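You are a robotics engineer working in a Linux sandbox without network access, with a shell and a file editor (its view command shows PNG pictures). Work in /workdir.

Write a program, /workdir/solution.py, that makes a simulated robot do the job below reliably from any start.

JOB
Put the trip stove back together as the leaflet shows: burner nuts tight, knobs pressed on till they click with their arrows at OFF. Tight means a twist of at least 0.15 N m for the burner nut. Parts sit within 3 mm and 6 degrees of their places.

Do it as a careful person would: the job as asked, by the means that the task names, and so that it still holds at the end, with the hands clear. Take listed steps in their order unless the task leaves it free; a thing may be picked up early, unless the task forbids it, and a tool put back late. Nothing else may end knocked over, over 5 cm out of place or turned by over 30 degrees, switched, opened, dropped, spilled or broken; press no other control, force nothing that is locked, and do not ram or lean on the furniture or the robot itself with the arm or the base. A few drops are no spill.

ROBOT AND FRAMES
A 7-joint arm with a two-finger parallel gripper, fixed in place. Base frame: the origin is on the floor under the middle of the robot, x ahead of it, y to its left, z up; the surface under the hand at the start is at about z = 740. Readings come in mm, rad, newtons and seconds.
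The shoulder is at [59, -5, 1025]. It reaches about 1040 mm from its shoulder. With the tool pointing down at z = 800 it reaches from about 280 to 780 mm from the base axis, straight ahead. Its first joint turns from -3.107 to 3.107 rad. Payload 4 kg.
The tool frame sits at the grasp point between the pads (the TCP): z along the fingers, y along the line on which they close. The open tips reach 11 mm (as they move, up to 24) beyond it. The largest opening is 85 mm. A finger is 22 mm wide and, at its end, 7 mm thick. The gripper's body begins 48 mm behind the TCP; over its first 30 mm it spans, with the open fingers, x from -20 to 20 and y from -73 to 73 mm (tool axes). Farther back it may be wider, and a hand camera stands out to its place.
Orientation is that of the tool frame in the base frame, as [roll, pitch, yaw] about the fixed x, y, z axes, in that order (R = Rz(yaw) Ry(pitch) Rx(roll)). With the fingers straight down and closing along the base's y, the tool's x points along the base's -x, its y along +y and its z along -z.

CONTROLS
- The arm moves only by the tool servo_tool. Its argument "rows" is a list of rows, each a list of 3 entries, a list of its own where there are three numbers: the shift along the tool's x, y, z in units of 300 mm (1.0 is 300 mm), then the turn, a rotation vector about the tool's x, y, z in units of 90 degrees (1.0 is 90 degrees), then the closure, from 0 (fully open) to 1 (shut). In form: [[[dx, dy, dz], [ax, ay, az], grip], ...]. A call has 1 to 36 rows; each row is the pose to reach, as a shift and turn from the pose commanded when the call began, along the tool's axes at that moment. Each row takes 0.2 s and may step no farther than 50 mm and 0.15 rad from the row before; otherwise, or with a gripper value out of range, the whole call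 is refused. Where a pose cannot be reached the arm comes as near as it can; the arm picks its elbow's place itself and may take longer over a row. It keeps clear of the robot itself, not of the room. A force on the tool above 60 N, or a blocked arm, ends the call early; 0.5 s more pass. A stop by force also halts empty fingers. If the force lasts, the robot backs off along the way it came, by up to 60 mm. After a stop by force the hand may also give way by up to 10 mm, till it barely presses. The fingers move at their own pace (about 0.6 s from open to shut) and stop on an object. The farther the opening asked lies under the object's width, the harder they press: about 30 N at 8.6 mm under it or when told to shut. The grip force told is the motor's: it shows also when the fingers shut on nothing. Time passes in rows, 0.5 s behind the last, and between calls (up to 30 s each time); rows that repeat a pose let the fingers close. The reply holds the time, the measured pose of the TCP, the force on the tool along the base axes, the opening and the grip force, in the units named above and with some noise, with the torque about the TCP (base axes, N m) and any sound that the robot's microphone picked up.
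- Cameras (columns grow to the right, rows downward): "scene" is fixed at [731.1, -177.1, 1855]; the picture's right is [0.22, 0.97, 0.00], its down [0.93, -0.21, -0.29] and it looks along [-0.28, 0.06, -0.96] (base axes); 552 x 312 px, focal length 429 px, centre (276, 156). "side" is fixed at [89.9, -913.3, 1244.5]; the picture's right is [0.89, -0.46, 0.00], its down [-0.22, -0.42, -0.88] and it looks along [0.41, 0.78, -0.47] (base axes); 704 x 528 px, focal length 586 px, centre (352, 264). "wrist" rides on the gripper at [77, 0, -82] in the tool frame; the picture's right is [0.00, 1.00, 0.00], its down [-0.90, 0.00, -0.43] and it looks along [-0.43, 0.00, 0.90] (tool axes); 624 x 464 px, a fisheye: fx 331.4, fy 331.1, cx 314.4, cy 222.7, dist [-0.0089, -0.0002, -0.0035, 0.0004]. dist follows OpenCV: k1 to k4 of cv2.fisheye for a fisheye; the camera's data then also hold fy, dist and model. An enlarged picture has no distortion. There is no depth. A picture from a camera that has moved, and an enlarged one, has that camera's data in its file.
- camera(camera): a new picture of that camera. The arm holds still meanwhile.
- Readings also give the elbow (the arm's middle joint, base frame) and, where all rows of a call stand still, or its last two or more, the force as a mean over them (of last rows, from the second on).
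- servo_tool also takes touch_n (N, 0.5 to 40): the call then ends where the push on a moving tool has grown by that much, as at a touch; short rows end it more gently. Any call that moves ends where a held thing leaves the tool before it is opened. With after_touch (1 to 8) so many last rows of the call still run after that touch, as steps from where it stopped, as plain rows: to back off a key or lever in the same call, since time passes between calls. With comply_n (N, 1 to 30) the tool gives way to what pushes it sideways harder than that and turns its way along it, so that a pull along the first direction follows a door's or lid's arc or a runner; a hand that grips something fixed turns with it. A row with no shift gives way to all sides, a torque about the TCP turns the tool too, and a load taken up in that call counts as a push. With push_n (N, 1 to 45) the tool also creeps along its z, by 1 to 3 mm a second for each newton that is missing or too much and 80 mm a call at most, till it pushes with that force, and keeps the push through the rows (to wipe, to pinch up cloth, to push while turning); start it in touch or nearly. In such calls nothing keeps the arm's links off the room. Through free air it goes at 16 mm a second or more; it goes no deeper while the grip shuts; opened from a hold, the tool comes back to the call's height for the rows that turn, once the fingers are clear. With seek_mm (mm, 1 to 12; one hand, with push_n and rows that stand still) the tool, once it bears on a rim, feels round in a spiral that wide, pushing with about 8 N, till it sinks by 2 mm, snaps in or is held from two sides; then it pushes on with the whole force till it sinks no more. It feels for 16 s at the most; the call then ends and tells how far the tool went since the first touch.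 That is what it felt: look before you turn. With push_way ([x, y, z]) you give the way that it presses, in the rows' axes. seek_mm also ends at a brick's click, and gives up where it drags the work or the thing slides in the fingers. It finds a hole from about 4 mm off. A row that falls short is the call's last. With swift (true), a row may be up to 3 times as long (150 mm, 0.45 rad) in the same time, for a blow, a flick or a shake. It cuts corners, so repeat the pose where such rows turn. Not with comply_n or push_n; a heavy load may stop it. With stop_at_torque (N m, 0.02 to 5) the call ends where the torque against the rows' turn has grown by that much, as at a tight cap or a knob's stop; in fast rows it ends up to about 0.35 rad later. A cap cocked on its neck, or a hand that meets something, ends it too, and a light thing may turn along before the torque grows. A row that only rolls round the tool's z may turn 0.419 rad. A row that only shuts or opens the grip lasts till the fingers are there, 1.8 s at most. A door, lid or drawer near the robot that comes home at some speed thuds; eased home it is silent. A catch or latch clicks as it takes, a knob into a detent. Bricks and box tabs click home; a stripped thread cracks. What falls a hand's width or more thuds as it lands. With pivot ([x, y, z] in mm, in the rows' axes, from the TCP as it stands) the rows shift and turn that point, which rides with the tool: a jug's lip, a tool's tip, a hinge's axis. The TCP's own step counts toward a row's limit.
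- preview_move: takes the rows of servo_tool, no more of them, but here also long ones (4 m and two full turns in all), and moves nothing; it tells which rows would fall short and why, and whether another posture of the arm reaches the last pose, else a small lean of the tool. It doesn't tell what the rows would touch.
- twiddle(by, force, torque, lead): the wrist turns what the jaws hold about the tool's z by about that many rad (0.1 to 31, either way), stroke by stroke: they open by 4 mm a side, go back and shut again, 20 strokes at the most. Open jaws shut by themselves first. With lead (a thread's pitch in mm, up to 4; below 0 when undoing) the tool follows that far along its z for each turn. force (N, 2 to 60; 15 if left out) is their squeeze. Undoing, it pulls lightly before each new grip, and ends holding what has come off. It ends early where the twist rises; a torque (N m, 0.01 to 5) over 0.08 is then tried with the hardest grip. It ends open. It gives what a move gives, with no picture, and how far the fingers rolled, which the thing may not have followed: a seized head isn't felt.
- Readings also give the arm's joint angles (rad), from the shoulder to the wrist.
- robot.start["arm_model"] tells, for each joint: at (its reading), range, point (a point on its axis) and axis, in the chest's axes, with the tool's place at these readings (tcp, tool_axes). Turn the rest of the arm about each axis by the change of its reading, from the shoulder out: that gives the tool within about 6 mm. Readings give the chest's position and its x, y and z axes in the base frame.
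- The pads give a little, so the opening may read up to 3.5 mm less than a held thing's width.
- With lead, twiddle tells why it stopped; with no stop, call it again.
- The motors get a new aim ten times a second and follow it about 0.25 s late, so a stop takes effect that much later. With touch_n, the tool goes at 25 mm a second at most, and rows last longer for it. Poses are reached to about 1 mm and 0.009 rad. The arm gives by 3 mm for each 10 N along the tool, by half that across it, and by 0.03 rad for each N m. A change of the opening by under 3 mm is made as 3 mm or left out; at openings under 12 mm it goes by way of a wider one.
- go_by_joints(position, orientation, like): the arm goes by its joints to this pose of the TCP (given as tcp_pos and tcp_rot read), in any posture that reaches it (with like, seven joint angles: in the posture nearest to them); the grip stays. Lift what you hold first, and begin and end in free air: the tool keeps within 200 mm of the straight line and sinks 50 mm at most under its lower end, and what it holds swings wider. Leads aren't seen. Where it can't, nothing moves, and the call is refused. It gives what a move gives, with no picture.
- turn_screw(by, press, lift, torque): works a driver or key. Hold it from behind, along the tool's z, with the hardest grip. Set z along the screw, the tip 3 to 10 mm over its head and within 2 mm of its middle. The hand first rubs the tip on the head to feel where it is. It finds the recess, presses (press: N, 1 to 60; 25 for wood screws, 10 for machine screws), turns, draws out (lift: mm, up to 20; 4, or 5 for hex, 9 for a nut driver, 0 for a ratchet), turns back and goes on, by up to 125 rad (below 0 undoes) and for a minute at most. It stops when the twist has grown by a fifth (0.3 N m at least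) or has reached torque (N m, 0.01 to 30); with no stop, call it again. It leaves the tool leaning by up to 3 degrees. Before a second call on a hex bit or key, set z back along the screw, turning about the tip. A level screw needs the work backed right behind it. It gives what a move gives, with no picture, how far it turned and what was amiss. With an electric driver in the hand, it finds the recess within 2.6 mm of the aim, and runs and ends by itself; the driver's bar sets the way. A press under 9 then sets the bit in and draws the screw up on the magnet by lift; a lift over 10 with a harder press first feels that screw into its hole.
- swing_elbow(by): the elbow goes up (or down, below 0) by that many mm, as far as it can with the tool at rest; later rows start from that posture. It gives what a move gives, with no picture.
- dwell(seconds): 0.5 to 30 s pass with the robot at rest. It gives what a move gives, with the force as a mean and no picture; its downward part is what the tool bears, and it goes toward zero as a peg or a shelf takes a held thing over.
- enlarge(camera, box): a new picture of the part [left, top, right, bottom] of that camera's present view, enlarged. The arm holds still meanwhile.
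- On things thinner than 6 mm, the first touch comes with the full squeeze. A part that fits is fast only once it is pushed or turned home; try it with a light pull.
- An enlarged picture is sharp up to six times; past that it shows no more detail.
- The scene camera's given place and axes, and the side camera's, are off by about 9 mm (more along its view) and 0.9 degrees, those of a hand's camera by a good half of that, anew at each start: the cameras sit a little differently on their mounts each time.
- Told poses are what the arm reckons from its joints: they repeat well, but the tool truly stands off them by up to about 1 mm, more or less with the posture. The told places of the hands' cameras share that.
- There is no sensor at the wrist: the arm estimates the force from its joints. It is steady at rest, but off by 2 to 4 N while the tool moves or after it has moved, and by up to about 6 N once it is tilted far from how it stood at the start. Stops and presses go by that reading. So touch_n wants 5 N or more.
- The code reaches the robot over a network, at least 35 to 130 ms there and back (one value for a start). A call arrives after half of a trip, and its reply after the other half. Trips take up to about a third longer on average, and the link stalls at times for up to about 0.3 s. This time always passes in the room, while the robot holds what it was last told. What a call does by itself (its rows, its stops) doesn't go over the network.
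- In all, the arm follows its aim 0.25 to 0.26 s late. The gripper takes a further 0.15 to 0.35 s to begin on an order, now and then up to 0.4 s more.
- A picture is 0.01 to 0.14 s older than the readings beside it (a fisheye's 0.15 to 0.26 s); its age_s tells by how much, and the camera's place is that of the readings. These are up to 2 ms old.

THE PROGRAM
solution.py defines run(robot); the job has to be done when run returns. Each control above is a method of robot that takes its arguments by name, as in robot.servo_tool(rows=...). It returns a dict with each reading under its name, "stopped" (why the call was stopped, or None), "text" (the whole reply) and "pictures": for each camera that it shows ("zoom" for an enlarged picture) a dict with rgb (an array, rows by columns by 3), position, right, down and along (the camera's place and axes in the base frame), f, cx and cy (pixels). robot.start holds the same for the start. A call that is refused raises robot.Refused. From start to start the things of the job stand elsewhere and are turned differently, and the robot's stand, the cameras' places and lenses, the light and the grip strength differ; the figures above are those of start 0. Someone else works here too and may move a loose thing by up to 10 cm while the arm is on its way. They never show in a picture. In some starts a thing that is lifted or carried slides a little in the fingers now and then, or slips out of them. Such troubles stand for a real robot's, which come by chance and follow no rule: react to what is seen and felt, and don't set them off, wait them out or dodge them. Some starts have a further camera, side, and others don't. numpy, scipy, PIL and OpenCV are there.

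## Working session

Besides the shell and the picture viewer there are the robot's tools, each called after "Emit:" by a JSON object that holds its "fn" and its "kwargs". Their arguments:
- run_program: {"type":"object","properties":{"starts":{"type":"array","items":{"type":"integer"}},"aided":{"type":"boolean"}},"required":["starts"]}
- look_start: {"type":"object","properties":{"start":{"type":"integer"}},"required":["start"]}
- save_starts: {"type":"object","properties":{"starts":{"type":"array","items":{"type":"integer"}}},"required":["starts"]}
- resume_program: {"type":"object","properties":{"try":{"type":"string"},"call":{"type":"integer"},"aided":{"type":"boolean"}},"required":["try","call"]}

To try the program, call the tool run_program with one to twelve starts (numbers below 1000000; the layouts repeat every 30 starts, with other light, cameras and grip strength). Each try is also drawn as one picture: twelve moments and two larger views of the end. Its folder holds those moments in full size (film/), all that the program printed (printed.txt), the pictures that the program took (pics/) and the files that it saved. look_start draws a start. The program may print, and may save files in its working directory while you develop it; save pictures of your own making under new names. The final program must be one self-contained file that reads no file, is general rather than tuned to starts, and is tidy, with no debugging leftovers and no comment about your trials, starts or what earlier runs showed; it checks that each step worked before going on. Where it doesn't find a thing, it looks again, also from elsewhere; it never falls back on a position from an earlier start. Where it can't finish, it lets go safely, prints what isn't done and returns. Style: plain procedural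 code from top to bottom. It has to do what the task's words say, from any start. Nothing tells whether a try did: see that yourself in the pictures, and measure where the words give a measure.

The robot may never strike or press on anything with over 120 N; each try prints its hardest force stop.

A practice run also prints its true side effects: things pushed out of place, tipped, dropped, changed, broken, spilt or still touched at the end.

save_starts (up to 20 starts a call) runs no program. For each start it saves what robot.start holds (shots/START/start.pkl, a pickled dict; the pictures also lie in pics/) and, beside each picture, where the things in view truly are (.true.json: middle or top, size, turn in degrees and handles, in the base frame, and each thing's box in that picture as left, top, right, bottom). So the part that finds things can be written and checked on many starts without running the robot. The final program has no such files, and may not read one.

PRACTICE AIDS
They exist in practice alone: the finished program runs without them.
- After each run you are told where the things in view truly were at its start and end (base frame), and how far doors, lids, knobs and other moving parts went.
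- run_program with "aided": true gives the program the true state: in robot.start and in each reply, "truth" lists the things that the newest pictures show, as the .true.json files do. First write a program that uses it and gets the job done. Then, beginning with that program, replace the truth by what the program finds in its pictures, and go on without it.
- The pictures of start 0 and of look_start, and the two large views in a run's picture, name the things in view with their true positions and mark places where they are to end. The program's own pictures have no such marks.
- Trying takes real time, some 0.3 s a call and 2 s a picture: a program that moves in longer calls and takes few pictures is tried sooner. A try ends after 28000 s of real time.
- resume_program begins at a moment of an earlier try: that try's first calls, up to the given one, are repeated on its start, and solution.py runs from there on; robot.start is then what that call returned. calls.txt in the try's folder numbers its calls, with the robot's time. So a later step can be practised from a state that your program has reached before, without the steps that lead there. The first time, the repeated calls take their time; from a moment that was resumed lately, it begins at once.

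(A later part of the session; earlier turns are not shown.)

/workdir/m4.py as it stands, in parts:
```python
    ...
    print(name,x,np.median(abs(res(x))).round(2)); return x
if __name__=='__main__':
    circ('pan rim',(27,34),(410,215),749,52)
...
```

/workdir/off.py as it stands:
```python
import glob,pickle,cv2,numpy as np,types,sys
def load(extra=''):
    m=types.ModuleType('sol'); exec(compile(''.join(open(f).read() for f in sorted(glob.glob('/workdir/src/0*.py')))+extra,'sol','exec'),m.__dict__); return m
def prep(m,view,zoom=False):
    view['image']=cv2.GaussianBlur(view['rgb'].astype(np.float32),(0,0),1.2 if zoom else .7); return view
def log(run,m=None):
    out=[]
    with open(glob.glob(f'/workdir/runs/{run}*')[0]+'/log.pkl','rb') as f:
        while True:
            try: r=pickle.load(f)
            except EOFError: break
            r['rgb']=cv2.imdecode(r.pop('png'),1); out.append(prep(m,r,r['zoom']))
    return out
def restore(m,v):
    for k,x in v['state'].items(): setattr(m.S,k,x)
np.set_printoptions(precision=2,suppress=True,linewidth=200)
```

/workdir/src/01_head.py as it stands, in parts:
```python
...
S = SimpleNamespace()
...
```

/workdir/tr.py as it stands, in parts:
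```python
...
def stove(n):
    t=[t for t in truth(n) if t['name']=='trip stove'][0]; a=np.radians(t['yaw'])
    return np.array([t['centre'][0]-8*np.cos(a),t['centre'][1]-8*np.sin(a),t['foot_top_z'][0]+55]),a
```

View /workdir/runs/012_start0/film.png

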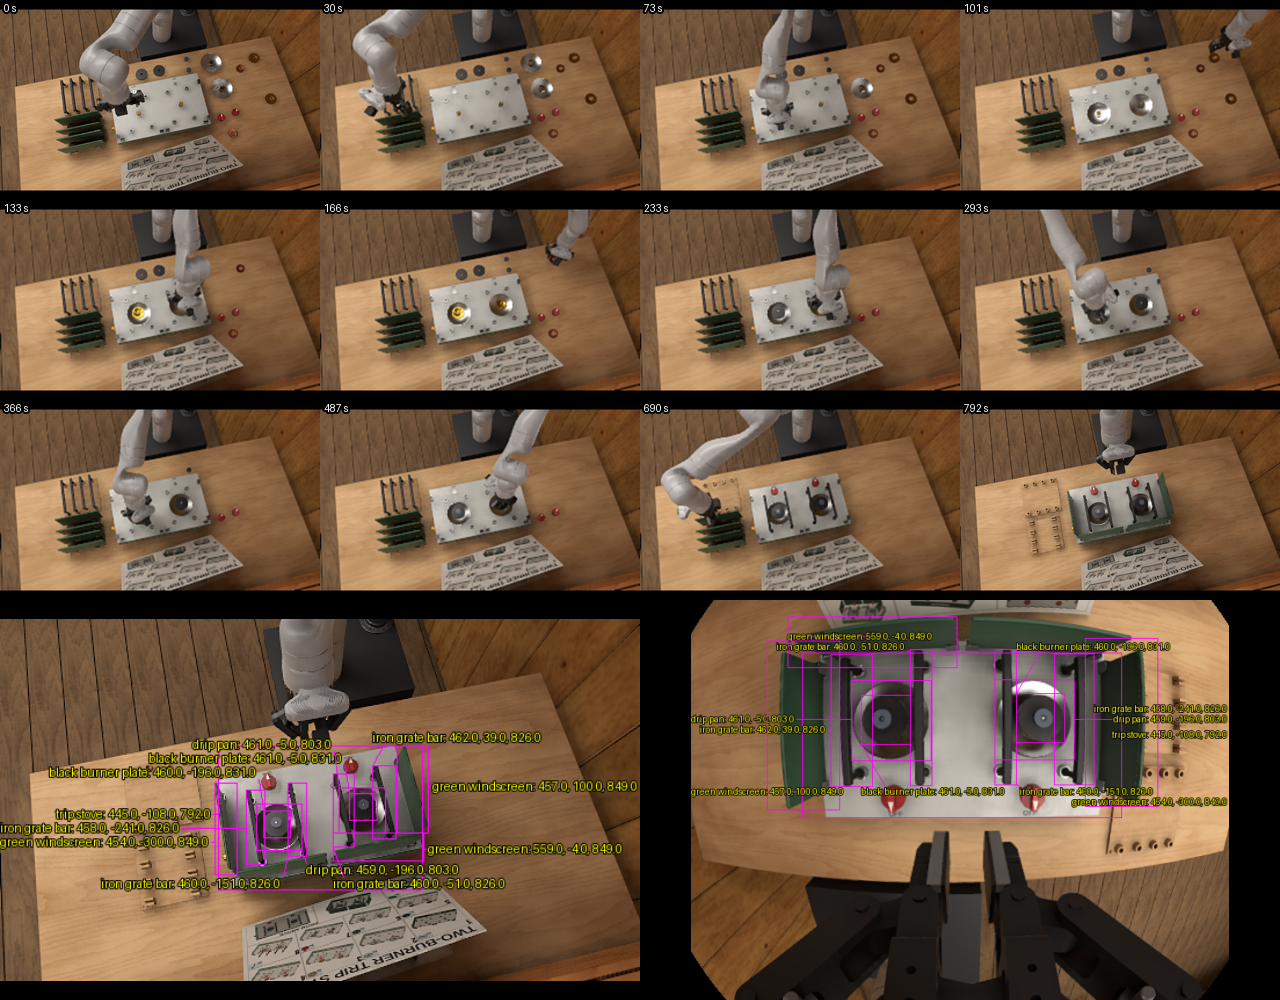

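```bash
cd /workdir && for n in 5 13 23; do echo == $n; grep -v "stove ok True\|nut grip\|NOT SEATED\| press \| shut " runs/012_start$n/say.txt | grep -v "stroke 4.6.*\] $" | sed 's/stopped in row \([0-9]*\): the force.*/TOUCH\1/; s/\[0.0, 1.0.*//; s/est position.*//' | cut -c1-150 | awk '/windscreen|LOST|STUCK|stove|found|stroke|twiddle/ || /insert/' | grep -v "^ *$" | tr -s ' '; done
```

```text
== 5
[ 28.2] stove [ 463.97 -146. 795.22] -90.44870740485285 [ 6.48 1.9 -17.6 ] [ 0.21 0.78 -0.35]
[ 56.2] found {'drip pan': 2, 'brass ring': 2, 'copper ring': 2, 'burner plate': 2, 'burner nut': 2, 'knob': 2, 'grate bar': 4, 'windscreen': 4}
[ 76.9] insert drip pan (0, 0) gap -0.2 [ 0.32 -0.47] [-0.8, 0.7, 6.8] 31.9 
[ 99.0] insert drip pan (0, 0) gap -1.3 [0.7 0.13] [-1.2, -0.5, 5.3] 31.9 
[ 121.8] insert brass ring (0, 0) gap -1.3 [-0.03 0.35] [-1.4, -0.1, 4.6] 53.9 
[ 141.8] insert brass ring (0, 0) gap -1.2 [-0.14 -0.04] [-2.5, -1.6, 5.6] 52.8 
[ 161.9] insert copper ring (0, 0) gap -0.4 [0.34 0.25] [-3.2, -0.1, 7.0] 40.3 
[ 183.3] insert copper ring (0, 0) gap -1.6 [ 0.16 -0.04] [-0.5, -0.6, 5.5] 42.0 
[ 201.7] insert burner plate (0, 0) gap -1.7 [0.67 0.05] [-0.2, 0.2, 2.4] 57.1 
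[ 220.3] insert burner plate (0, 0) gap -0.2 [ 0.22 -0.74] [-1.9, -0.1, 6.2] 58.0 
[ 238.9] insert burner nut (0, 0) gap 2.9 [ 0.51 -0.62] [-1.1, -1.0, 0.1] 23.2 TOUCH4
[ 266.2] insert burner nut (0, 0) gap 3.0 [-1.25 -0.28] [-0.7, -0.1, 2.7] 23.5 TOUCH4
[ 381.5] stroke 2.66 34.9 [480.1, -51.7, 858.6] [0.6, -1.0, 0.2] [0.16, 0.03, 0.01] stopped in row 8: the torque grew by the amount asked; the command
[ 408.0] twiddle [479.7, -51.0, 858.6] [0.21, 0.14, 0.01] [0.194, 0.527, 0.452, 1.876, -0.309, 0.806, -0.979] ], 
[ 432.2] insert knob (0, 0) gap -0.4 [ 0.12 -0.08] [0.0, 0.6, 1.6] 33.6 TOUCH5
[ 468.0] insert knob (0, 0) gap -0.3 [-0.1 -0.33] [-0.6, 0.3, 2.4] 32.8 TOUCH5
[ 503.9] insert grate bar (0, 0) gap -2.9 [ 0.77 -0.15] [1.7, 0.9, 0.5] 9.9 
[ 525.0] insert grate bar (0, 0) gap -1.8 [0.3 0.14] [0.0, 0.2, 3.6] 9.9 
[ 545.6] insert grate bar (0, 0) gap -3.1 [ 0.94 -0.26] [2.7, 0.8, 0.8] 9.9 
[ 568.4] insert grate bar (0, 0) gap -2.9 [ 0.14 -0.42] [-0.1, 0.4, -0.3] 9.9 
[ 587.6] grasp windscreen short -0.3 lean -0.00 open 21.5
[ 594.8] in hand windscreen [-1.3 0.74 -3.76] [-0. 0.23 -0. ] [0.81 0.87 0.82 0.76]
[ 599.0] insert windscreen (0, 0) gap -3.4 [ 0.18 -0.37] [-0.2, -0.2, -0.8] 5.5 
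[ 601.7] seated windscreen [17.82 0.22 0.14] [ 0. -9.12 -0.27] 0.83
[ 615.4] grasp windscreen short -1.8 lean -0.00 open 21.5
[ 622.2] in hand windscreen [-0.43 -0.64 0.41] [ 0. -0.27 0. ] [0.83 0.83 0.83 0.82]
[ 626.3] insert windscreen (0, 0) gap 0.2 [0.87 0.45] [-1.0, 0.8, 5.7] 5.5 
[ 629.9] seated windscreen [-0.61 -0.77 20.86] [ 0. -0.11 -0. ] 0.45
[ 638.8] grasp windscreen short -0.6 lean -0.00 open 21.5
[ 644.6] in hand windscreen [ 2.58 -1.76 16.31] [ 0. -2.07 0. ] [0.74 0.76 0.71 0.74]
[ 650.0] insert windscreen (0, 0) gap 16.5 [ 0.14 -2.4 ] [-0.4, 0.0, -0.3] 5.5 TOUCH6
[ 651.0] in hand windscreen [-0.19 -1.46 -2.41] [ 0. 0.08 -0. ] [0.81 0.78 0.76 0.75]
[ 653.9] insert windscreen (0, 0) gap 14.4 [ 0.24 -0.56] [1.3, -2.6, 1.6] 5.5 TOUCH6
[ 659.2] insert windscreen (1.3, 0) gap 13.9 [ 0.53 -1.96] [0.2, -2.5, 2.0] 5.5 TOUCH7
[ 665.4] insert windscreen (-1.3, 0) gap 13.7 [ 0.35 -1.06] [-0.8, -0.3, -0.3] 5.5 TOUCH7
[ 669.8] insert windscreen (0, 1.3) gap 14.1 [ 0.14 -0.57] [-0.6, 0.4, 1.5] 5.5 TOUCH6
[ 673.5] insert windscreen (0, -1.3) gap 13.7 [ 0.24 -0.75] [-1.5, -2.1, 1.5] 5.5 TOUCH6
[ 677.9] insert windscreen (2, 2) gap 15.9 [ 0.02 -0.58] [0.6, -3.7, -0.7] 5.5 TOUCH6
[ 684.1] insert windscreen (-2, -2) gap 13.9 [ 0.06 -0.34] [-1.1, 1.4, 0.0] 5.5 TOUCH7
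[ 689.5] insert windscreen (2, -2) gap 14.1 [ 0.32 -1.94] [-1.8, -3.0, 1.0] 5.5 TOUCH6
[ 695.8] insert windscreen (-2, 2) gap 13.9 [ 0.46 -0.18] [0.4, 1.1, 1.8] 5.5 TOUCH7
[ 696.8] STUCK windscreen 0.07, -0.02]
== 13
[ 27.9] stove [436.46 39.34 794.52] -92.0454208572218 [ 3.42 -3.92 3.33] [-0.42 -0.29 -0.12]
[ 55.6] found {'drip pan': 2, 'brass ring': 2, 'copper ring': 2, 'burner plate': 2, 'burner nut': 2, 'knob': 2, 'grate bar': 4, 'windscreen': 4}
[ 76.7] insert drip pan (0, 0) gap 0.0 [0.38 0.87] [0.4, 0.6, 1.6] 31.2 TOUCH14
[ 99.5] insert drip pan (0, 0) gap -0.1 [0.21 0.52] [0.2, 0.8, 4.9] 32.1 
[ 123.3] insert brass ring (0, 0) gap -1.5 [0.12 0.03] [-0.5, 0.6, 5.1] 53.2 
[ 139.2] LOST brass ring 0.846, -1.021]
[ 160.3] insert brass ring (0, 0) gap -0.1 [-0.03 0.03] [1.5, -1.2, 1.1] 52.4 TOUCH11
[ 181.7] insert copper ring (0, 0) gap -1.9 [ 0.03 -0.14] [-0.1, -0.2, 2.7] 41.6 
[ 203.9] insert copper ring (0, 0) gap -1.6 [-0.12 0.05] [-0.2, -0.6, 4.8] 41.6 
[ 221.2] insert burner plate (0, 0) gap 0.0 [0.08 0.25] [-1.3, 0.2, 5.0] 56.8 
[ 238.8] insert burner plate (0, 0) gap 0.0 [0.5 0.02] [0.6, -1.0, 1.8] 57.5 TOUCH6
[ 269.9] insert burner nut (0, 0) gap 4.7 [-0.28 0.52] [0.7, -0.3, -0.1] 23.9 TOUCH4
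[ 310.1] stroke 3.52 12.7 [447.8, -56.1, 862.2] [0.2, -1.4, -0.6] [-0.02, 0.14, 0.38] stopped in row 11: the torque grew by the amount asked; the comm
[ 343.5] twiddle [447.3, -55.7, 860.7] [-0.09, 0.0, 0.21] [0.552, 0.613, 1.018, 1.995, -0.67, 0.908, -2.264] h
[ 385.9] twiddle [447.8, -55.0, 860.2] [0.05, 0.17, 0.16] [0.265, 0.478, 0.564, 1.99, -0.37, 0.763, -1.141] h
[ 419.6] twiddle [447.0, -55.4, 859.2] [-0.11, 0.09, 0.24] [0.552, 0.609, 1.014, 2.005, -0.675, 0.89, -2.555] h
[ 443.1] insert burner nut (0, 0) gap 6.0 [0.33 0.19] [0.0, -1.1, -0.4] 23.9 TOUCH5
[ 468.4] stroke 2.46 7.1 [455.2, 134.2, 865.5] [1.2, 0.5, -0.4] [0.14, 0.2, 0.19] stopped in row 8: the torque grew by the amount asked; the commanded
[ 501.8] twiddle [454.9, 134.1, 864.4] [0.06, 0.22, 0.06] [0.723, 0.527, 0.574, 1.89, -0.386, 0.84, -1.485] h
[ 535.5] twiddle [455.2, 134.0, 863.6] [-0.05, 0.15, 0.3] [0.955, 0.639, 0.96, 1.901, -0.654, 0.955, -2.946] h
[ 578.0] twiddle [455.0, 134.3, 863.1] [0.19, 0.13, 0.06] [0.735, 0.532, 0.585, 1.89, -0.386, 0.838, -1.792] h
[ 605.6] insert knob (0, 0) gap 1.8 [-0.54 0. ] [0.3, -0.3, 1.0] 34.0 TOUCH5
[ 640.0] insert knob (0, 0) gap 1.8 [-0.02 0.31] [0.5, -0.1, 0.3] 34.0 TOUCH5
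[ 675.0] insert grate bar (0, 0) gap -0.8 [0.61 0.64] [1.3, -0.9, 4.1] 9.9 
[ 696.2] insert grate bar (0, 0) gap -2.2 [0.63 0.24] [2.1, -1.4, 0.2] 9.9 
[ 720.2] insert grate bar (0, 0) gap -2.2 [ 1.32 -0.19] [1.8, 0.8, 0.1] 9.9 
[ 742.5] insert grate bar (0, 0) gap -2.6 [0.25 0.08] [1.3, -1.0, 0.1] 9.9 
[ 756.0] grasp windscreen short -0.1 lean -0.00 open 21.5
[ 760.9] LOST windscreen 0.003, 1.096, -0.714]
[ 776.6] grasp windscreen short -0.3 lean -0.00 open 21.5
[ 783.6] LOST windscreen .21, 0.33, 0.23]
[ 801.1] grasp windscreen short -0.6 lean -0.00 open 21.5
[ 808.0] LOST windscreen 0.054, 1.047, -0.628]
[ 825.7] grasp windscreen short -0.5 lean -0.00 open 21.5
[ 833.2] in hand windscreen [ 7.73 -0.55 -10.75] [-0. -5.88 0. ] [0.9 0.91 0.94 0.9 ]
[ 837.1] insert windscreen (0, 0) gap 6.6 [ 1.48 -0.16] [0.4, -0.5, 1.1] 5.6 TOUCH9
[ 838.3] in hand windscreen [-2.51 -0.58 -2.27] [-0. 0.79 -0. ] [0.88 0.87 0.92 0.89]
[ 844.3] insert windscreen (0, 0) gap 4.1 [0.83 0.48] [1.3, -1.1, 1.9] 5.6 TOUCH8
[ 848.9] insert windscreen (1.3, 0) gap 4.0 [0.13 0.12] [1.2, -0.9, -0.2] 5.6 TOUCH8
[ 854.1] insert windscreen (-1.3, 0) gap 4.1 [0.03 0.03] [0.7, -0.5, 1.3] 5.6 TOUCH8
[ 859.5] insert windscreen (0, 1.3) gap 3.8 [ 0.69 -0.12] [0.7, -0.9, 0.2] 5.6 TOUCH8
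[ 864.0] insert windscreen (0, -1.3) gap 4.5 [-0.92 0.27] [-0.7, 0.0, 1.3] 5.6 TOUCH8
[ 871.0] insert windscreen (2, 2) gap 3.9 [ 0.46 -0.35] [1.4, -0.5, 1.4] 5.6 TOUCH8
[ 877.9] insert windscreen (-2, -2) gap 5.1 [ 1.1 -0.4] [1.3, 0.3, -0.5] 5.6 TOUCH8
[ 884.9] insert windscreen (2, -2) gap 5.3 [-1.39 -0.15] [-0.6, 0.2, 0.3] 5.6 TOUCH8
[ 892.0] insert windscreen (-2, 2) gap 4.1 [ 0.56 -0.49] [0.2, -1.5, 0.9] 5.6 TOUCH8
[ 893.3] STUCK windscreen 12, 0.4, -0.2]
== 23
[ 26.3] stove [447.85 402.56 795.44] -45.18015356885617 [-5.86 -5.99 -1.02] [-0.19 -0.24 0.24]
[ 51.8] found {'drip pan': 2, 'brass ring': 3, 'copper ring': 2, 'burner plate': 2, 'burner nut': 2, 'knob': 2, 'grate bar': 4, 'windscreen': 4}
[ 72.5] insert drip pan (0, 0) gap -2.3 [-0.62 -0.57] [1.8, -0.6, -0.2] 31.7 
[ 94.2] insert drip pan (0, 0) gap 0.1 [0.06 0.41] [1.5, 1.3, -0.8] 31.7 TOUCH15
[ 115.1] insert brass ring (0, 0) gap -0.2 [0.39 0.31] [0.6, -0.3, 3.3] 53.3 
[ 135.9] insert brass ring (0, 0) gap -0.3 [0.15 0.28] [2.1, 1.4, -1.6] 54.0 TOUCH10
[ 155.7] insert copper ring (0, 0) gap -1.2 [-0.04 0.09] [0.6, -0.3, 1.7] 40.7 
[ 176.4] insert copper ring (0, 0) gap -1.7 [-0.15 -0.35] [0.2, -1.4, 0.4] 41.8 
[ 192.6] insert burner plate (0, 0) gap 0.2 [ 0.04 -0.15] [1.6, 0.1, 1.6] 57.6 
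[ 209.0] insert burner plate (0, 0) gap -0.2 [-0.06 -0.18] [1.0, -0.1, 3.8] 57.6 
[ 225.8] insert burner nut (0, 0) gap 6.2 [0.04 0.05] [0.3, 0.7, -0.8] 24.1 TOUCH4
[ 278.1] stroke 2.28 16.1 [526.0, 346.0, 864.6] [2.4, 2.7, -0.4] [-0.35, 0.22, 0.17] stopped in row 7: the torque grew by the amount asked; the comman
[ 311.5] twiddle [525.6, 345.4, 863.5] [0.03, 0.06, 0.15] [0.829, 0.805, 0.368, 1.281, -0.295, 1.096, -1.501] st position: [-0.0, -0.0, 1024.6] | ches
[ 354.6] twiddle [525.8, 345.4, 862.6] [-0.15, 0.25, -0.01] [0.606, 0.791, -0.049, 1.274, 0.03, 1.063, -0.302] st position: [-0.0, -0.0, 1024.6] | che
[ 385.2] twiddle [525.5, 345.5, 862.3] [-0.04, 0.16, -0.05] [0.925, 0.836, 0.572, 1.292, -0.468, 1.133, -2.536] 0, 1.0, 0.0], [0.0, 0.0, 1.0]] | finge
[ 405.1] insert burner nut (0, 0) gap 5.9 [ 0.01 -0.32] [2.4, 1.3, 0.6] 23.8 TOUCH4
[ 482.5] stroke 4.59 27.6 [391.8, 480.2, 862.5] [0.9, 1.2, -0.9] [-0.26, 0.0, 0.03] 
[ 519.5] stroke 1.51 38.3 [391.5, 480.8, 860.9] [1.3, 0.3, -2.4] [-0.11, 0.14, -0.15] stopped in row 5: the torque grew by the amount asked; the comma
[ 531.5] twiddle [391.7, 480.8, 860.9] [-0.15, 0.08, 0.04] [0.962, 0.813, -0.002, 1.232, -0.002, 1.101, 0.393] ], 
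[ 553.8] insert knob (0, 0) gap 1.8 [0.43 0.07] [1.3, 0.8, -0.7] 33.8 TOUCH5
[ 593.9] insert knob (0, 0) gap 1.5 [-0.01 -0.05] [1.0, -0.4, -0.9] 33.8 TOUCH5
[ 627.4] insert grate bar (0, 0) gap -2.8 [-0.25 -0.15] [0.9, 0.9, -2.3] 10.1 
[ 650.7] insert grate bar (0, 0) gap -2.3 [0.16 0.35] [1.9, 2.1, -2.2] 10.1 
[ 669.1] insert grate bar (0, 0) gap -2.1 [-0. 0.29] [2.4, 0.9, -1.3] 10.1 
[ 689.9] insert grate bar (0, 0) gap -2.5 [-0.03 -0.34] [0.4, -0.5, -0.8] 10.1 
[ 701.3] grasp windscreen short -0.2 lean -0.00 open 21.5
[ 708.5] in hand windscreen [-6.01 1.43 15.01] [ 0. 2.87 -0. ] [0.8 0.78 0.77 0.82]
[ 712.2] insert windscreen (0, 0) gap 13.0 [1.45 0.67] [0.1, -2.6, 0.4] 5.8 TOUCH6
[ 713.2] in hand windscreen [-0.14 1.32 -3.76] [0. 0.45 0. ] [0.8 0.8 0.82 0.79]
[ 718.9] insert windscreen (0, 0) gap 9.0 [-0.12 0.31] [1.5, 0.3, -1.2] 5.8 TOUCH8
[ 723.9] insert windscreen (1.3, 0) gap 9.0 [-0.45 -0. ] [1.3, 0.6, -1.4] 5.8 TOUCH8
[ 729.8] insert windscreen (-1.3, 0) gap 27.5 [1.9 2.23] [0.1, -1.5, -1.0] 5.8 TOUCH4
[ 735.9] insert windscreen (0, 1.3) gap 8.6 [ 0.09 -0.11] [2.3, 1.9, -1.4] 5.8 TOUCH8
[ 741.9] insert windscreen (0, -1.3) gap 8.6 [0.56 0.04] [0.4, 1.0, -1.5] 5.8 TOUCH8
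[ 746.9] insert windscreen (2, 2) gap 8.7 [-0.23 -0.11] [2.0, 0.1, -1.5] 5.8 TOUCH8
[ 753.4] insert windscreen (-2, -2) gap 9.6 [0.49 0.84] [4.2, 3.2, -2.2] 5.8 TOUCH7
[ 759.1] insert windscreen (2, -2) gap 24.8 [-1.05 -0.28] [-0.6, 0.3, -3.3] 5.8 TOUCH4
[ 765.4] insert windscreen (-2, 2) gap 8.6 [1.1 1.21] [3.4, 1.8, -1.3] 5.8 TOUCH8
[ 766.6] STUCK windscreen -0.12, 0.02]
```

View /workdir/runs/012_start13/film.png

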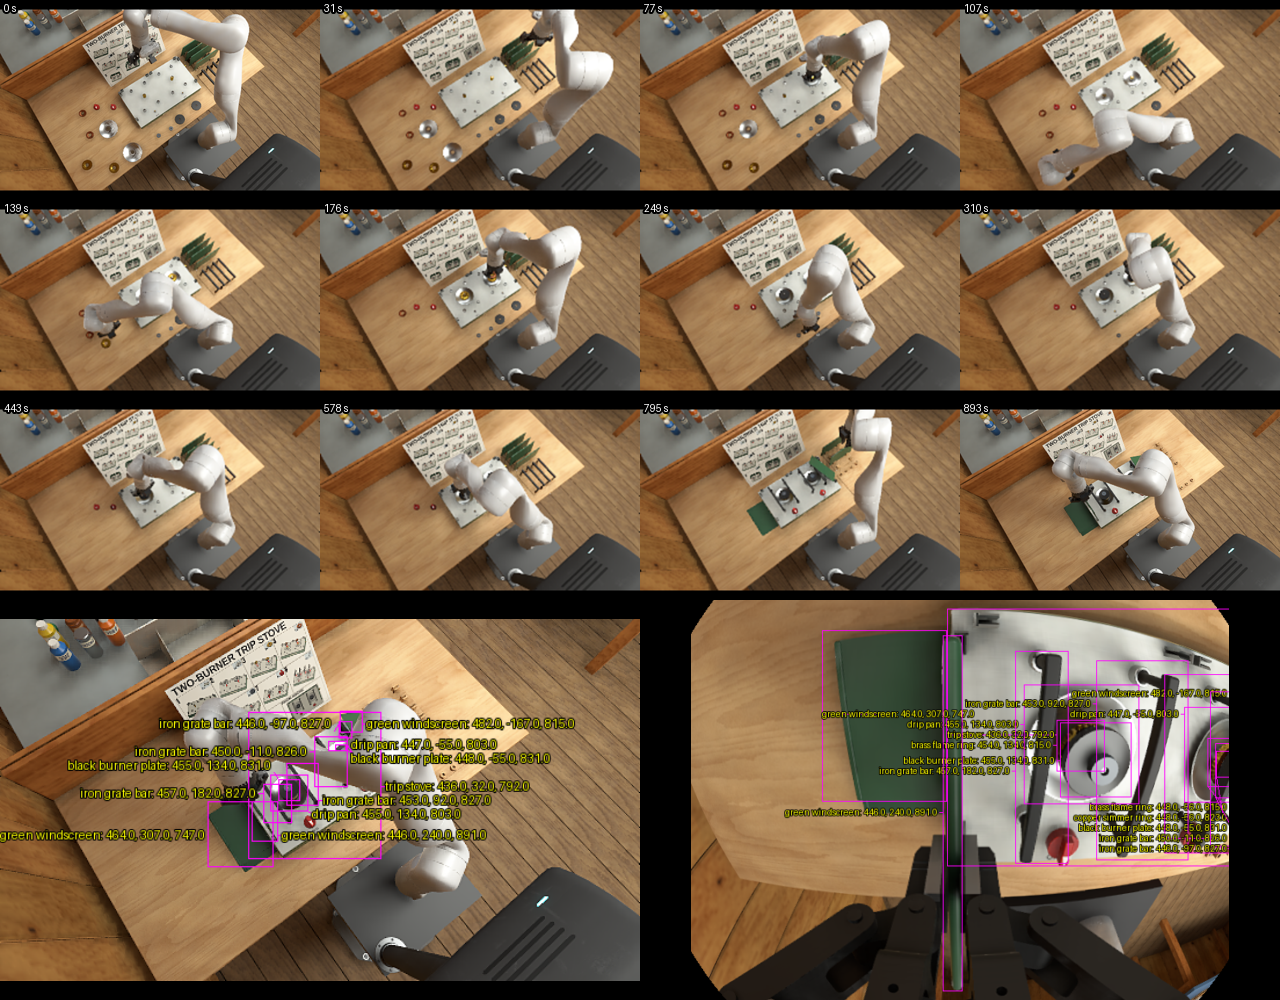

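```bash
cd /workdir && ls runs/012_start13 runs/012_start13/film | head -40; grep -n -B3 -A14 "LOST" runs/012_start13/say.txt | cut -c1-260 | head -90; sed -n 1,6p runs/012_start13/calls.txt | cut -c1-400
```

```text
runs/012_start13:
calls.txt
film
film.png
log.pkl
pics
printed.txt
say.txt
solution.py

runs/012_start13/film:
00_0s.png
01_31s.png
02_77s.png
03_107s.png
04_139s.png
05_176s.png
06_249s.png
07_310s.png
08_443s.png
09_578s.png
10_795s.png
11_893s.png
22-[ 126.9] seated brass ring [-0.29 -0.04 -1.15] [-0.07 -0.01  0.  ] 0.81
23-[ 135.2] grasp brass ring short -1.1  lean -0.00 open 70
24-[ 137.0] shut 52.8 27.1 [0.7, -0.2, 3.3]
25:[ 139.2] LOST brass ring 0.846, -1.021]
26-elbow: [270.0, 181.1, 1340.9]
27-joints allow a turn about the tool's z of: [2.967, -4.887]
28-chest position: [0.1, 0.0, 1024.7]
29-chest axes: [[1.0, -0.0001, 0.0], [0.0001, 1.0, 0.0], [0.0, 0.0, 1.0]]
30-stopped in row 7: the held thing left the tool; the commanded pose is now the measured one
31-[ 149.5] grasp brass ring short -0.1  lean -0.00 open 70
32-[ 151.2] shut 52.4 26.6 [0.6, -0.7, 1.1]
33-[ 154.8] stove ok True
34-[ 154.8] in hand brass ring [-0.22 -0.13 -1.33] [-0.    0.09  0.  ] [0.79 0.81 0.47 0.81]
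35-[ 160.3] insert brass ring (0, 0) gap -0.1 [-0.03  0.03] [1.5, -1.2, 1.1] 52.4 stopped in row 11: the force on the tool changed by as much 
36-[ 163.3] seated brass ring [-0.31  0.   -0.92] [-0.12 -0.19  0.  ] 0.87
37-[ 169.9] grasp copper ring short -0.7  lean -0.00 open 57.2
38-[ 171.7] shut 41.6 26.1 [0.4, 0.4, 0.6]
39-[ 176.3] stove ok True
--
136-[ 745.6] seated grate bar [-0.29 -0.08 -0.93] [-0.    0.3   0.03] 0.99
137-[ 756.0] grasp windscreen short -0.1  lean -0.00 open 21.5
138-[ 757.2] shut 6.0 25.3 [1.1, -0.1, 0.6]
139:[ 760.9] LOST windscreen 0.003, 1.096, -0.714]
140-elbow: [160.8, -3.9, 1433.1]
141-joints allow a turn about the tool's z of: [2.443, -5.061]
142-chest position: [0.1, 0.0, 1024.7]
143-chest axes: [[1.0, 0.0, 0.0], [0.0, 1.0, 0.0], [0.0, 0.0, 1.0]]
144-stopped in row 10: the held thing left the tool; the commanded pose is now the measured one
145-[ 776.6] grasp windscreen short -0.3  lean -0.00 open 21.5
146-[ 777.9] shut 5.6 25.2 [2.2, -0.5, 0.6]
147:[ 783.6] LOST windscreen .21, 0.33, 0.23]
148-grip_width: 9.9
149-grip_force: 27.3
150-joint angles: [0.45, 0.466, -0.129, 1.63, 0.058, 1.044, -0.634]
151-elbow: [232.0, 77.0, 1401.0]
152-joints allow a turn about the tool's z of: [3.491, -4.712]
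153-chest position: [0.1, 0.0, 1024.7]
154-chest axes: [[1.0, 0.0, 0.0], [0.0, 1.0, 0.0], [0.0, 0.0, 1.0]]
155-[ 801.1] grasp windscreen short -0.6  lean -0.00 open 21.5
156-[ 802.5] shut 5.6 25.3 [0.4, -1.2, 0.5]
157:[ 808.0] LOST windscreen 0.054, 1.047, -0.628]
158-elbow: [231.9, 81.0, 1400.0]
159-joints allow a turn about the tool's z of: [3.491, -4.712]
160-chest position: [0.1, 0.0, 1024.7]
161-chest axes: [[1.0, 0.0, 0.0], [0.0, 1.0, 0.0], [0.0, 0.0, 1.0]]
162-stopped in row 19: the held thing left the tool; the commanded pose is now the measured one
163-[ 825.7] grasp windscreen short -0.5  lean -0.00 open 21.5
164-[ 827.1] shut 6.0 25.8 [1.5, -0.8, -0.7]
165-[ 833.2] stove ok True
166-[ 833.2] in hand windscreen [  7.73  -0.55 -10.75] [-0.   -5.88  0.  ] [0.9  0.91 0.94 0.9 ]
167-[ 837.1] insert windscreen (0, 0) gap 6.6 [ 1.48 -0.16] [0.4, -0.5, 1.1] 5.6 stopped in row 9: the force on the tool changed by as much a
168-[ 838.3] in hand windscreen [-2.51 -0.58 -2.27] [-0.    0.79 -0.  ] [0.88 0.87 0.92 0.89]
169-[ 844.3] insert windscreen (0, 0) gap 4.1 [0.83 0.48] [1.3, -1.1, 1.9] 5.6 stopped in row 8: the force on the tool changed by as much a
170-[ 848.9] insert windscreen (1.3, 0) gap 4.0 [0.13 0.12] [1.2, -0.9, -0.2] 5.6 stopped in row 8: the force on the tool changed by as much a
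171-[ 854.1] insert windscreen (-1.3, 0) gap 4.1 [0.03 0.03] [0.7, -0.5, 1.3] 5.6 stopped in row 8: the force on the tool changed by as much a
1 1.2 s servo_tool
2 9.6 s go_by_joints
3 10.4 s servo_tool
4 10.5 s camera
5 13.0 s servo_tool
6 13.2 s camera
```

```bash
cd /workdir && cat > lv.py <<'E'
import off,sys,cv2,numpy as np
def sheet(ims,labels,w=420,cols=3,out='v/a.png'):
    T=[]
    for im,l in zip(ims,labels):
        s=w/max(im.shape[:2]); t=cv2.resize(im,None,fx=s,fy=s,interpolation=cv2.INTER_AREA); t=np.ascontiguousarray(t)
        cv2.putText(t,l,(3,14),0,0.45,(255,255,0),1); T.append(t)
    H=max(t.shape[0] for t in T)
    T=[np.pad(t,((0,H-t.shape[0]),(0,w-t.shape[1]),(0,0))) for t in T]
    while len(T)%cols: T.append(T[0]*0)
    cv2.imwrite(out,np.vstack([np.hstack(T[i:i+cols]) for i in range(0,len(T),cols)])[...,::-1])
if __name__=='__main__':
    L=off.log(sys.argv[1]); 
    if len(sys.argv)==2:
        print(' '.join('%d:%s@%.0f'%(i,v['tag'][:6],v['t']) for i,v in enumerate(L))); sys.exit()
    if sys.argv[2]=='t': idx=[i for i,v in enumerate(L) if float(sys.argv[3])<=v['t']<=float(sys.argv[4])]
    else: idx=[int(a) for a in sys.argv[2:]]
    sheet([L[i]['rgb'] for i in idx],['%d %s %.0f'%(i,L[i]['tag'],L[i]['t']) for i in idx],w=420 if len(idx)<=9 else 320,cols=3 if len(idx)<=9 else 4)
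E
python3 lv.py 012_start13 t 746 840
```

```text
(no output)
```

View /workdir/v/a.png

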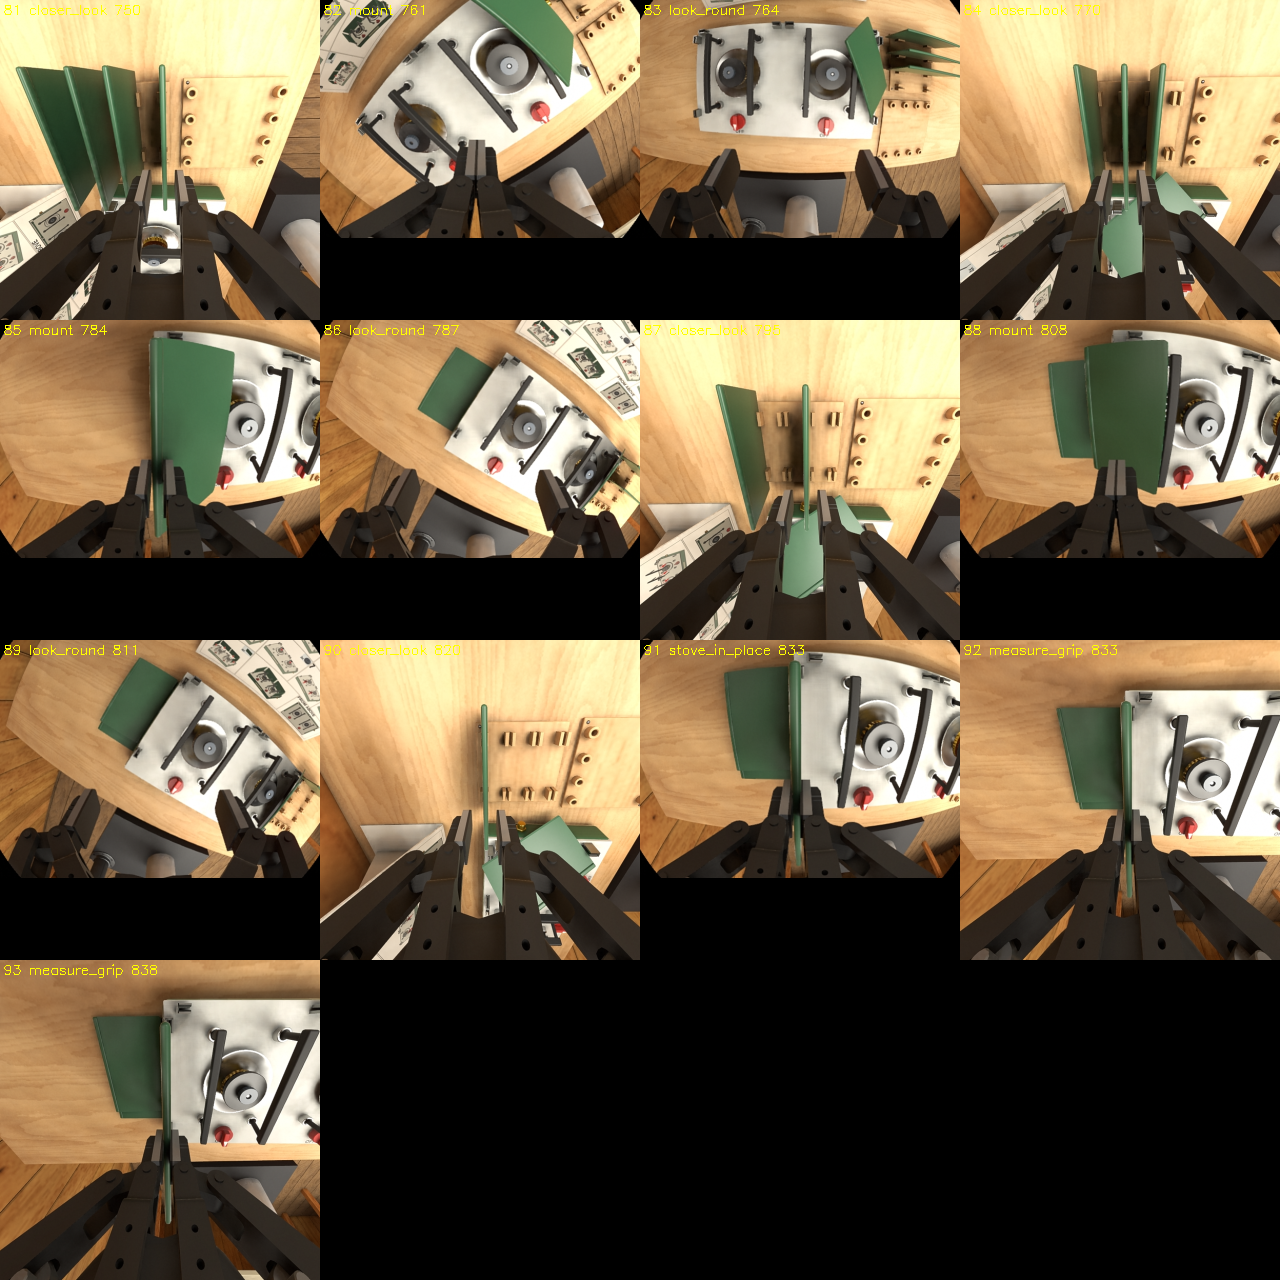

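```bash
cd /workdir && cat > x4.py <<'E'
import off,sys,numpy as np
m=off.load()
for run in sys.argv[1:]:
    L=off.log(run); print(run)
    for i,v in enumerate(L):
        if v['tag'] in('measure_grip','mount') and v['truth']:
            p,R=v['tool']
            c=[t for t in v['truth'] if t['name']!='trip stove' and np.hypot(*(np.array(t['centre'])-p)[:2])<40 and t['centre'][2]>p[2]-90 ]
            c.sort(key=lambda t:-t['centre'][2])
            if c and ('screen' in c[0]['name'] or 'bar' in c[0]['name']):
                t=c[0]; print(i,'%.0f'%v['t'],t['name'],(np.array(t['centre'])-p)@R,'tilt',t['tilt'],t['size'],t['foot_top_z'],'tcp z %.1f'%p[2],'lean %.2f'%np.arcsin(-R[2,0]))
E
python3 x4.py 012_start0 012_start5 012_start13 012_start23
```

```text
012_start0
64 618 iron grate bar [-0.5   0.27 39.7 ] tilt 0 [10.0, 156.0, 63.0] [816.0, 879.0] tcp z 887.7 lean -0.00
68 636 iron grate bar [-0.07  0.94 40.6 ] tilt 0 [10.0, 156.0, 63.0] [816.0, 880.0] tcp z 888.6 lean -0.00
72 655 iron grate bar [-0.19  0.82 40.7 ] tilt 0 [10.0, 156.0, 63.0] [816.0, 880.0] tcp z 888.7 lean -0.00
76 678 iron grate bar [-0.69  0.74 40.9 ] tilt 0 [10.0, 156.0, 63.0] [817.0, 880.0] tcp z 888.9 lean -0.00
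80 701 green windscreen [ 0.09 -0.37 52.5 ] tilt 1 [180.0, 6.0, 108.0] [828.0, 936.0] tcp z 934.5 lean -0.00
84 732 green windscreen [ 0.11 -0.78 53.2 ] tilt 1 [180.0, 6.0, 108.0] [828.0, 936.0] tcp z 935.2 lean 0.00
92 781 green windscreen [-1.   0.4 51.7] tilt 1 [180.0, 6.0, 108.0] [829.0, 937.0] tcp z 934.7 lean 0.00
012_start5
61 500 iron grate bar [ 0.78 -0.23 39.7 ] tilt 0 [10.0, 156.0, 63.0] [815.0, 878.0] tcp z 886.7 lean 0.00
65 520 iron grate bar [ 0.6   0.17 40.5 ] tilt 1 [10.0, 156.0, 63.0] [816.0, 879.0] tcp z 888.5 lean -0.00
69 540 iron grate bar [ 0.23  0.31 41.  ] tilt 1 [10.0, 156.0, 63.0] [816.0, 879.0] tcp z 888.0 lean 0.00
73 563 iron grate bar [ 0.04 -0.37 41.1 ] tilt 0 [10.0, 156.0, 63.0] [817.0, 880.0] tcp z 889.1 lean 0.00
77 595 green windscreen [-0.91 -0.9  53.09] tilt 1 [180.0, 6.0, 108.0] [827.0, 935.0] tcp z 934.1 lean -0.00
81 622 green windscreen [-0.35 -0.95 51.71] tilt 1 [180.0, 6.0, 108.0] [827.0, 935.0] tcp z 932.7 lean 0.01
012_start13
67 672 iron grate bar [-0.23 -0.17 40.3 ] tilt 1 [10.0, 156.0, 63.0] [815.0, 879.0] tcp z 887.3 lean -0.00
71 693 iron grate bar [-0.7 -0.1 39.8] tilt 0 [10.0, 156.0, 63.0] [816.0, 879.0] tcp z 886.8 lean -0.00
75 715 iron grate bar [-0.6   0.18 43.6 ] tilt 0 [10.0, 156.0, 63.0] [812.0, 876.0] tcp z 887.6 lean -0.00
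79 737 iron grate bar [-0.99  0.31 40.4 ] tilt 0 [10.0, 156.0, 63.0] [815.0, 879.0] tcp z 887.4 lean -0.00
92 833 green windscreen [-2.02 -0.21 59.09] tilt 1 [180.0, 6.0, 108.0] [820.0, 931.0] tcp z 935.1 lean -0.01
93 838 green windscreen [-5.3   0.54 58.73] tilt 8 [180.0, 6.0, 108.0] [821.0, 954.0] tcp z 945.9 lean 0.10
012_start23
61 622 iron grate bar [-0.69  0.9  41.1 ] tilt 0 [10.0, 156.0, 63.0] [816.0, 879.0] tcp z 888.1 lean 0.00
65 646 iron grate bar [ 0.12 -0.27 40.6 ] tilt 0 [10.0, 156.0, 63.0] [815.0, 878.0] tcp z 887.6 lean 0.00
69 666 iron grate bar [-0.22  0.58 40.2 ] tilt 0 [10.0, 156.0, 63.0] [815.0, 878.0] tcp z 887.2 lean 0.01
73 685 iron grate bar [-0.08 -0.06 40.7 ] tilt 0 [10.0, 156.0, 63.0] [816.0, 879.0] tcp z 888.7 lean 0.01
77 708 green windscreen [ 0.79 -0.57 53.  ] tilt 1 [180.0, 6.0, 108.0] [827.0, 936.0] tcp z 935.0 lean 0.00
78 713 green windscreen [-2.96 -0.3  51.12] tilt 0 [180.0, 6.0, 108.0] [815.0, 923.0] tcp z 920.2 lean -0.04
```

```bash
cd /workdir && cat > x5.py <<'E'
import off,sys,numpy as np
m=off.load(); L=off.log('012_start13'); S=m.S
for i,v in enumerate(L):
    if 128<v['t']<150 or 749<v['t']<809:
        off.restore(m,v); loc=lambda p:((np.array(p)-S.stove[0])@S.stove[1]).round()
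        print(i,v['tag'],'%.0f'%v['t'],loc(v['tool'][0]),[(loc(t['centre']),t['tilt']) for t in v['truth'] if ('brass' if v['t']<200 else 'screen') in t['name']])
E
python3 x5.py; python3 lv.py 012_start13 t 128 150
```

```text
23 closer_look 132 [-550. -118.   33.] [(array([95., 15., 20.]), 0), (array([-554., -117.,  -51.]), 0)]
24 mount 139 [-344.  -57.   31.] [(array([95., 15., 20.]), 0), (array([-414.,  -76.,  -51.]), 0)]
25 look_round 143 [-300.  -92.  147.] [(array([95., 15., 20.]), 0), (array([-414.,  -76.,  -51.]), 0)]
26 closer_look 147 [-414.  -75.   31.] [(array([95., 15., 20.]), 0), (array([-414.,  -76.,  -51.]), 0)]
81 closer_look 750 [339.  -1. 124.] [(array([338.,  47.,   7.]), 2), (array([340.,   1.,   7.]), 2), (array([335., 127.,   7.]), 2)]
82 mount 761 [ 38.   5. 185.] [(array([338.,  47.,   7.]), 2), (array([175.,  34.,  32.]), 58), (array([335., 127.,   7.]), 2)]
83 look_round 764 [ 41. -51. 255.] [(array([338.,  47.,   7.]), 2), (array([176.,  33.,  31.]), 59), (array([335., 127.,   7.]), 2)]
84 closer_look 770 [336.  83. 124.] [(array([338.,  47.,   7.]), 2), (array([176.,  33.,  31.]), 59), (array([335., 127.,   7.]), 2)]
85 mount 784 [-200.   10.  141.] [(array([338.,  47.,   7.]), 2), (array([177.,  25.,  31.]), 56), (array([335., 127.,   7.]), 2)]
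86 look_round 787 [-169.  -37.  255.] [(array([338.,  47.,   7.]), 2), (array([177.,  25.,  31.]), 56), (array([335., 127.,   7.]), 2)]
87 closer_look 795 [337.  48. 124.] [(array([338.,  47.,   7.]), 2), (array([177.,  25.,  31.]), 56), (array([335., 127.,   7.]), 2)]
88 mount 808 [-201.    9.  139.] [(array([-243.,   14.,   -6.]), 130), (array([177.,  24.,  32.]), 55), (array([335., 127.,   7.]), 2)]
```

View /workdir/v/a.png

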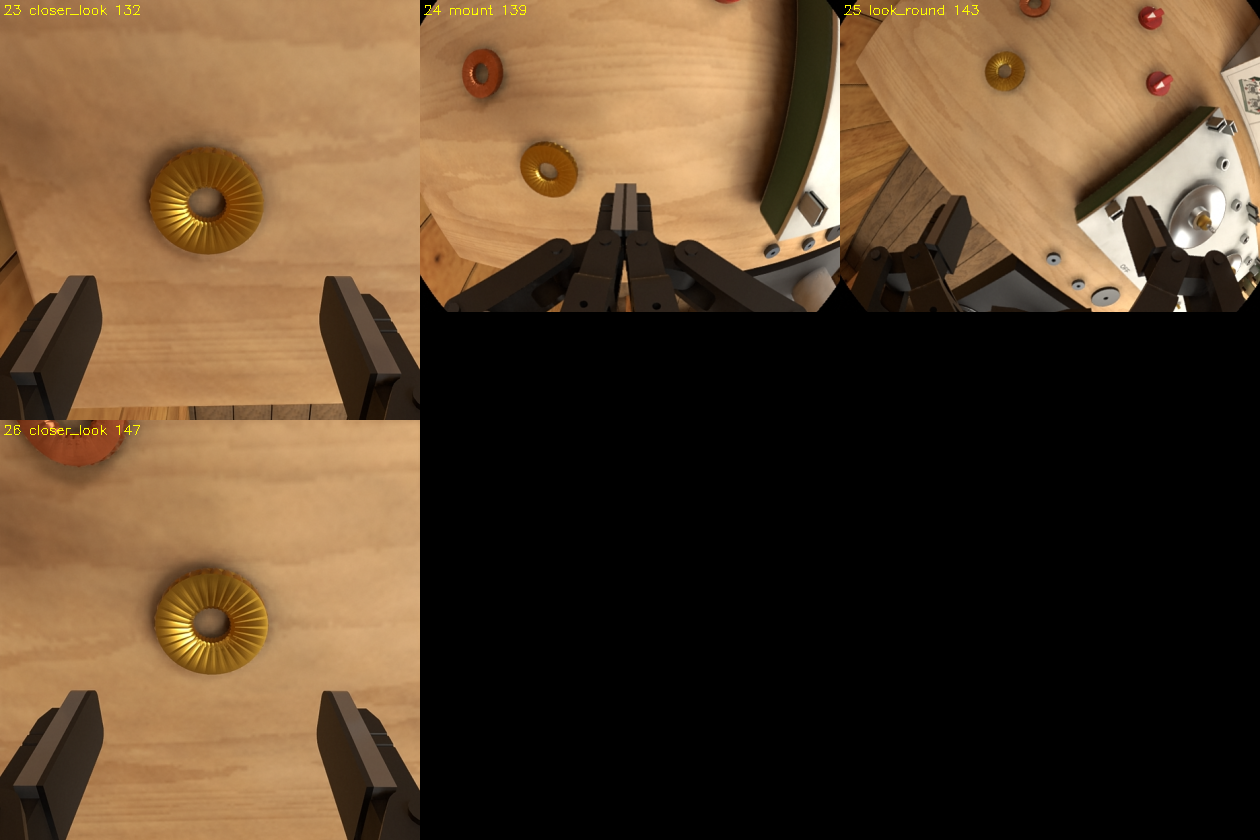

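```bash
cd /workdir && grep -h twiddle runs/012_start0/say.txt runs/012_start23/say.txt | cut -c120-; sed -n '/238.9/,/280/p' runs/012_start5/say.txt | head -14 | cut -c1-200; grep -h -A12 -i twiddle runs/009*/printed.txt | cut -c1-300 | grep -i "twiddle\|twist\|roll\|stroke" | head; python3 lv.py 012_start5 t 225 270
```

```text
0, 1.0, 0.0], [0.0, 0.0, 1.0]] | fingers rolled: 0.297 | strokes: 2 | stopped: the twist at the wrist rose to the torque asked for
on: [0.1, -0.1, 1024.9] | chest axes: [[1.0, 0.0, 0.0], [0.0, 1.0, 0.0], [0.0, 0.0, 1.0]] | fingers rolled: 7.994 | strokes: 5
on: [0.1, -0.1, 1024.9] | chest axes: [[1.0, 0.0, 0.0], [0.0, 1.0, 0.0], [0.0, 0.0, 1.0]] | fingers rolled: 7.994 | strokes: 4
n: [0.1, -0.1, 1024.9] | chest axes: [[1.0, 0.0, 0.0], [0.0, 1.0, 0.0], [0.0, 0.0, 1.0]] | fingers rolled: 7.994 | strokes: 4
on: [-0.0, -0.0, 1024.6] | chest axes: [[1.0, 0.0, 0.0], [0.0, 1.0, 0.0], [0.0, 0.0, 1.0]] | fingers rolled: 7.994 | strokes: 4
ion: [-0.0, -0.0, 1024.6] | chest axes: [[1.0, 0.0, 0.0], [0.0, 1.0, 0.0], [0.0, 0.0, 1.0]] | fingers rolled: 7.994 | strokes: 5
 0.0], [0.0, 0.0, 1.0]] | fingers rolled: 5.411 | strokes: 4 | stopped: it turns too hard, or the strokes slip, at about 0.23 N m
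 1.0, 0.0], [0.0, 0.0, 1.0]] | fingers rolled: 0.297 | strokes: 2 | stopped: the twist at the wrist rose to the torque asked for
[ 238.9] insert burner nut (0, 0) gap 2.9 [ 0.51 -0.62] [-1.1, -1.0, 0.1] 23.2 stopped in row 4: the force on the tool changed by as much a
[ 247.4] nut grip 5.5 [-0.4, 0.5, 0.9] [-0.15, -0.15, 0.03] [-1.117, 0.871, -1.058, 1.632, 0.826, 1.136, 1.625]
[ 248.8] seated burner nut [  1.42 -15.91 -25.22] [ 0.19 -0.31  0.  ] 0.29
[ 248.8] NOT SEATED burner nut
[ 258.6] grasp burner nut short 0.3  lean 0.04 open 39.5
[ 259.7] shut 24.1 22.8 [0.2, -1.5, 1.8]
[ 262.8] stove ok True
[ 262.8] in hand burner nut [-2.31  0.45 -3.  ] [0.   1.77 0.  ] [0.79 0.79 0.79 0.74]
[ 266.2] insert burner nut (0, 0) gap 3.0 [-1.25 -0.28] [-0.7, -0.1, 2.7] 23.5 stopped in row 4: the force on the tool changed by as much a
[ 274.1] nut grip 24.1 [0.6, -0.3, 1.1] [0.13, 0.0, -0.1] [-0.867, 0.976, -1.363, 1.831, 1.025, 1.26, 1.368]
[ 280.7] stroke 4.60 4.6 [479.7, -51.6, 862.6] [-0.3, -0.5, -0.1] [0.1, -0.03, 0.01] 
```

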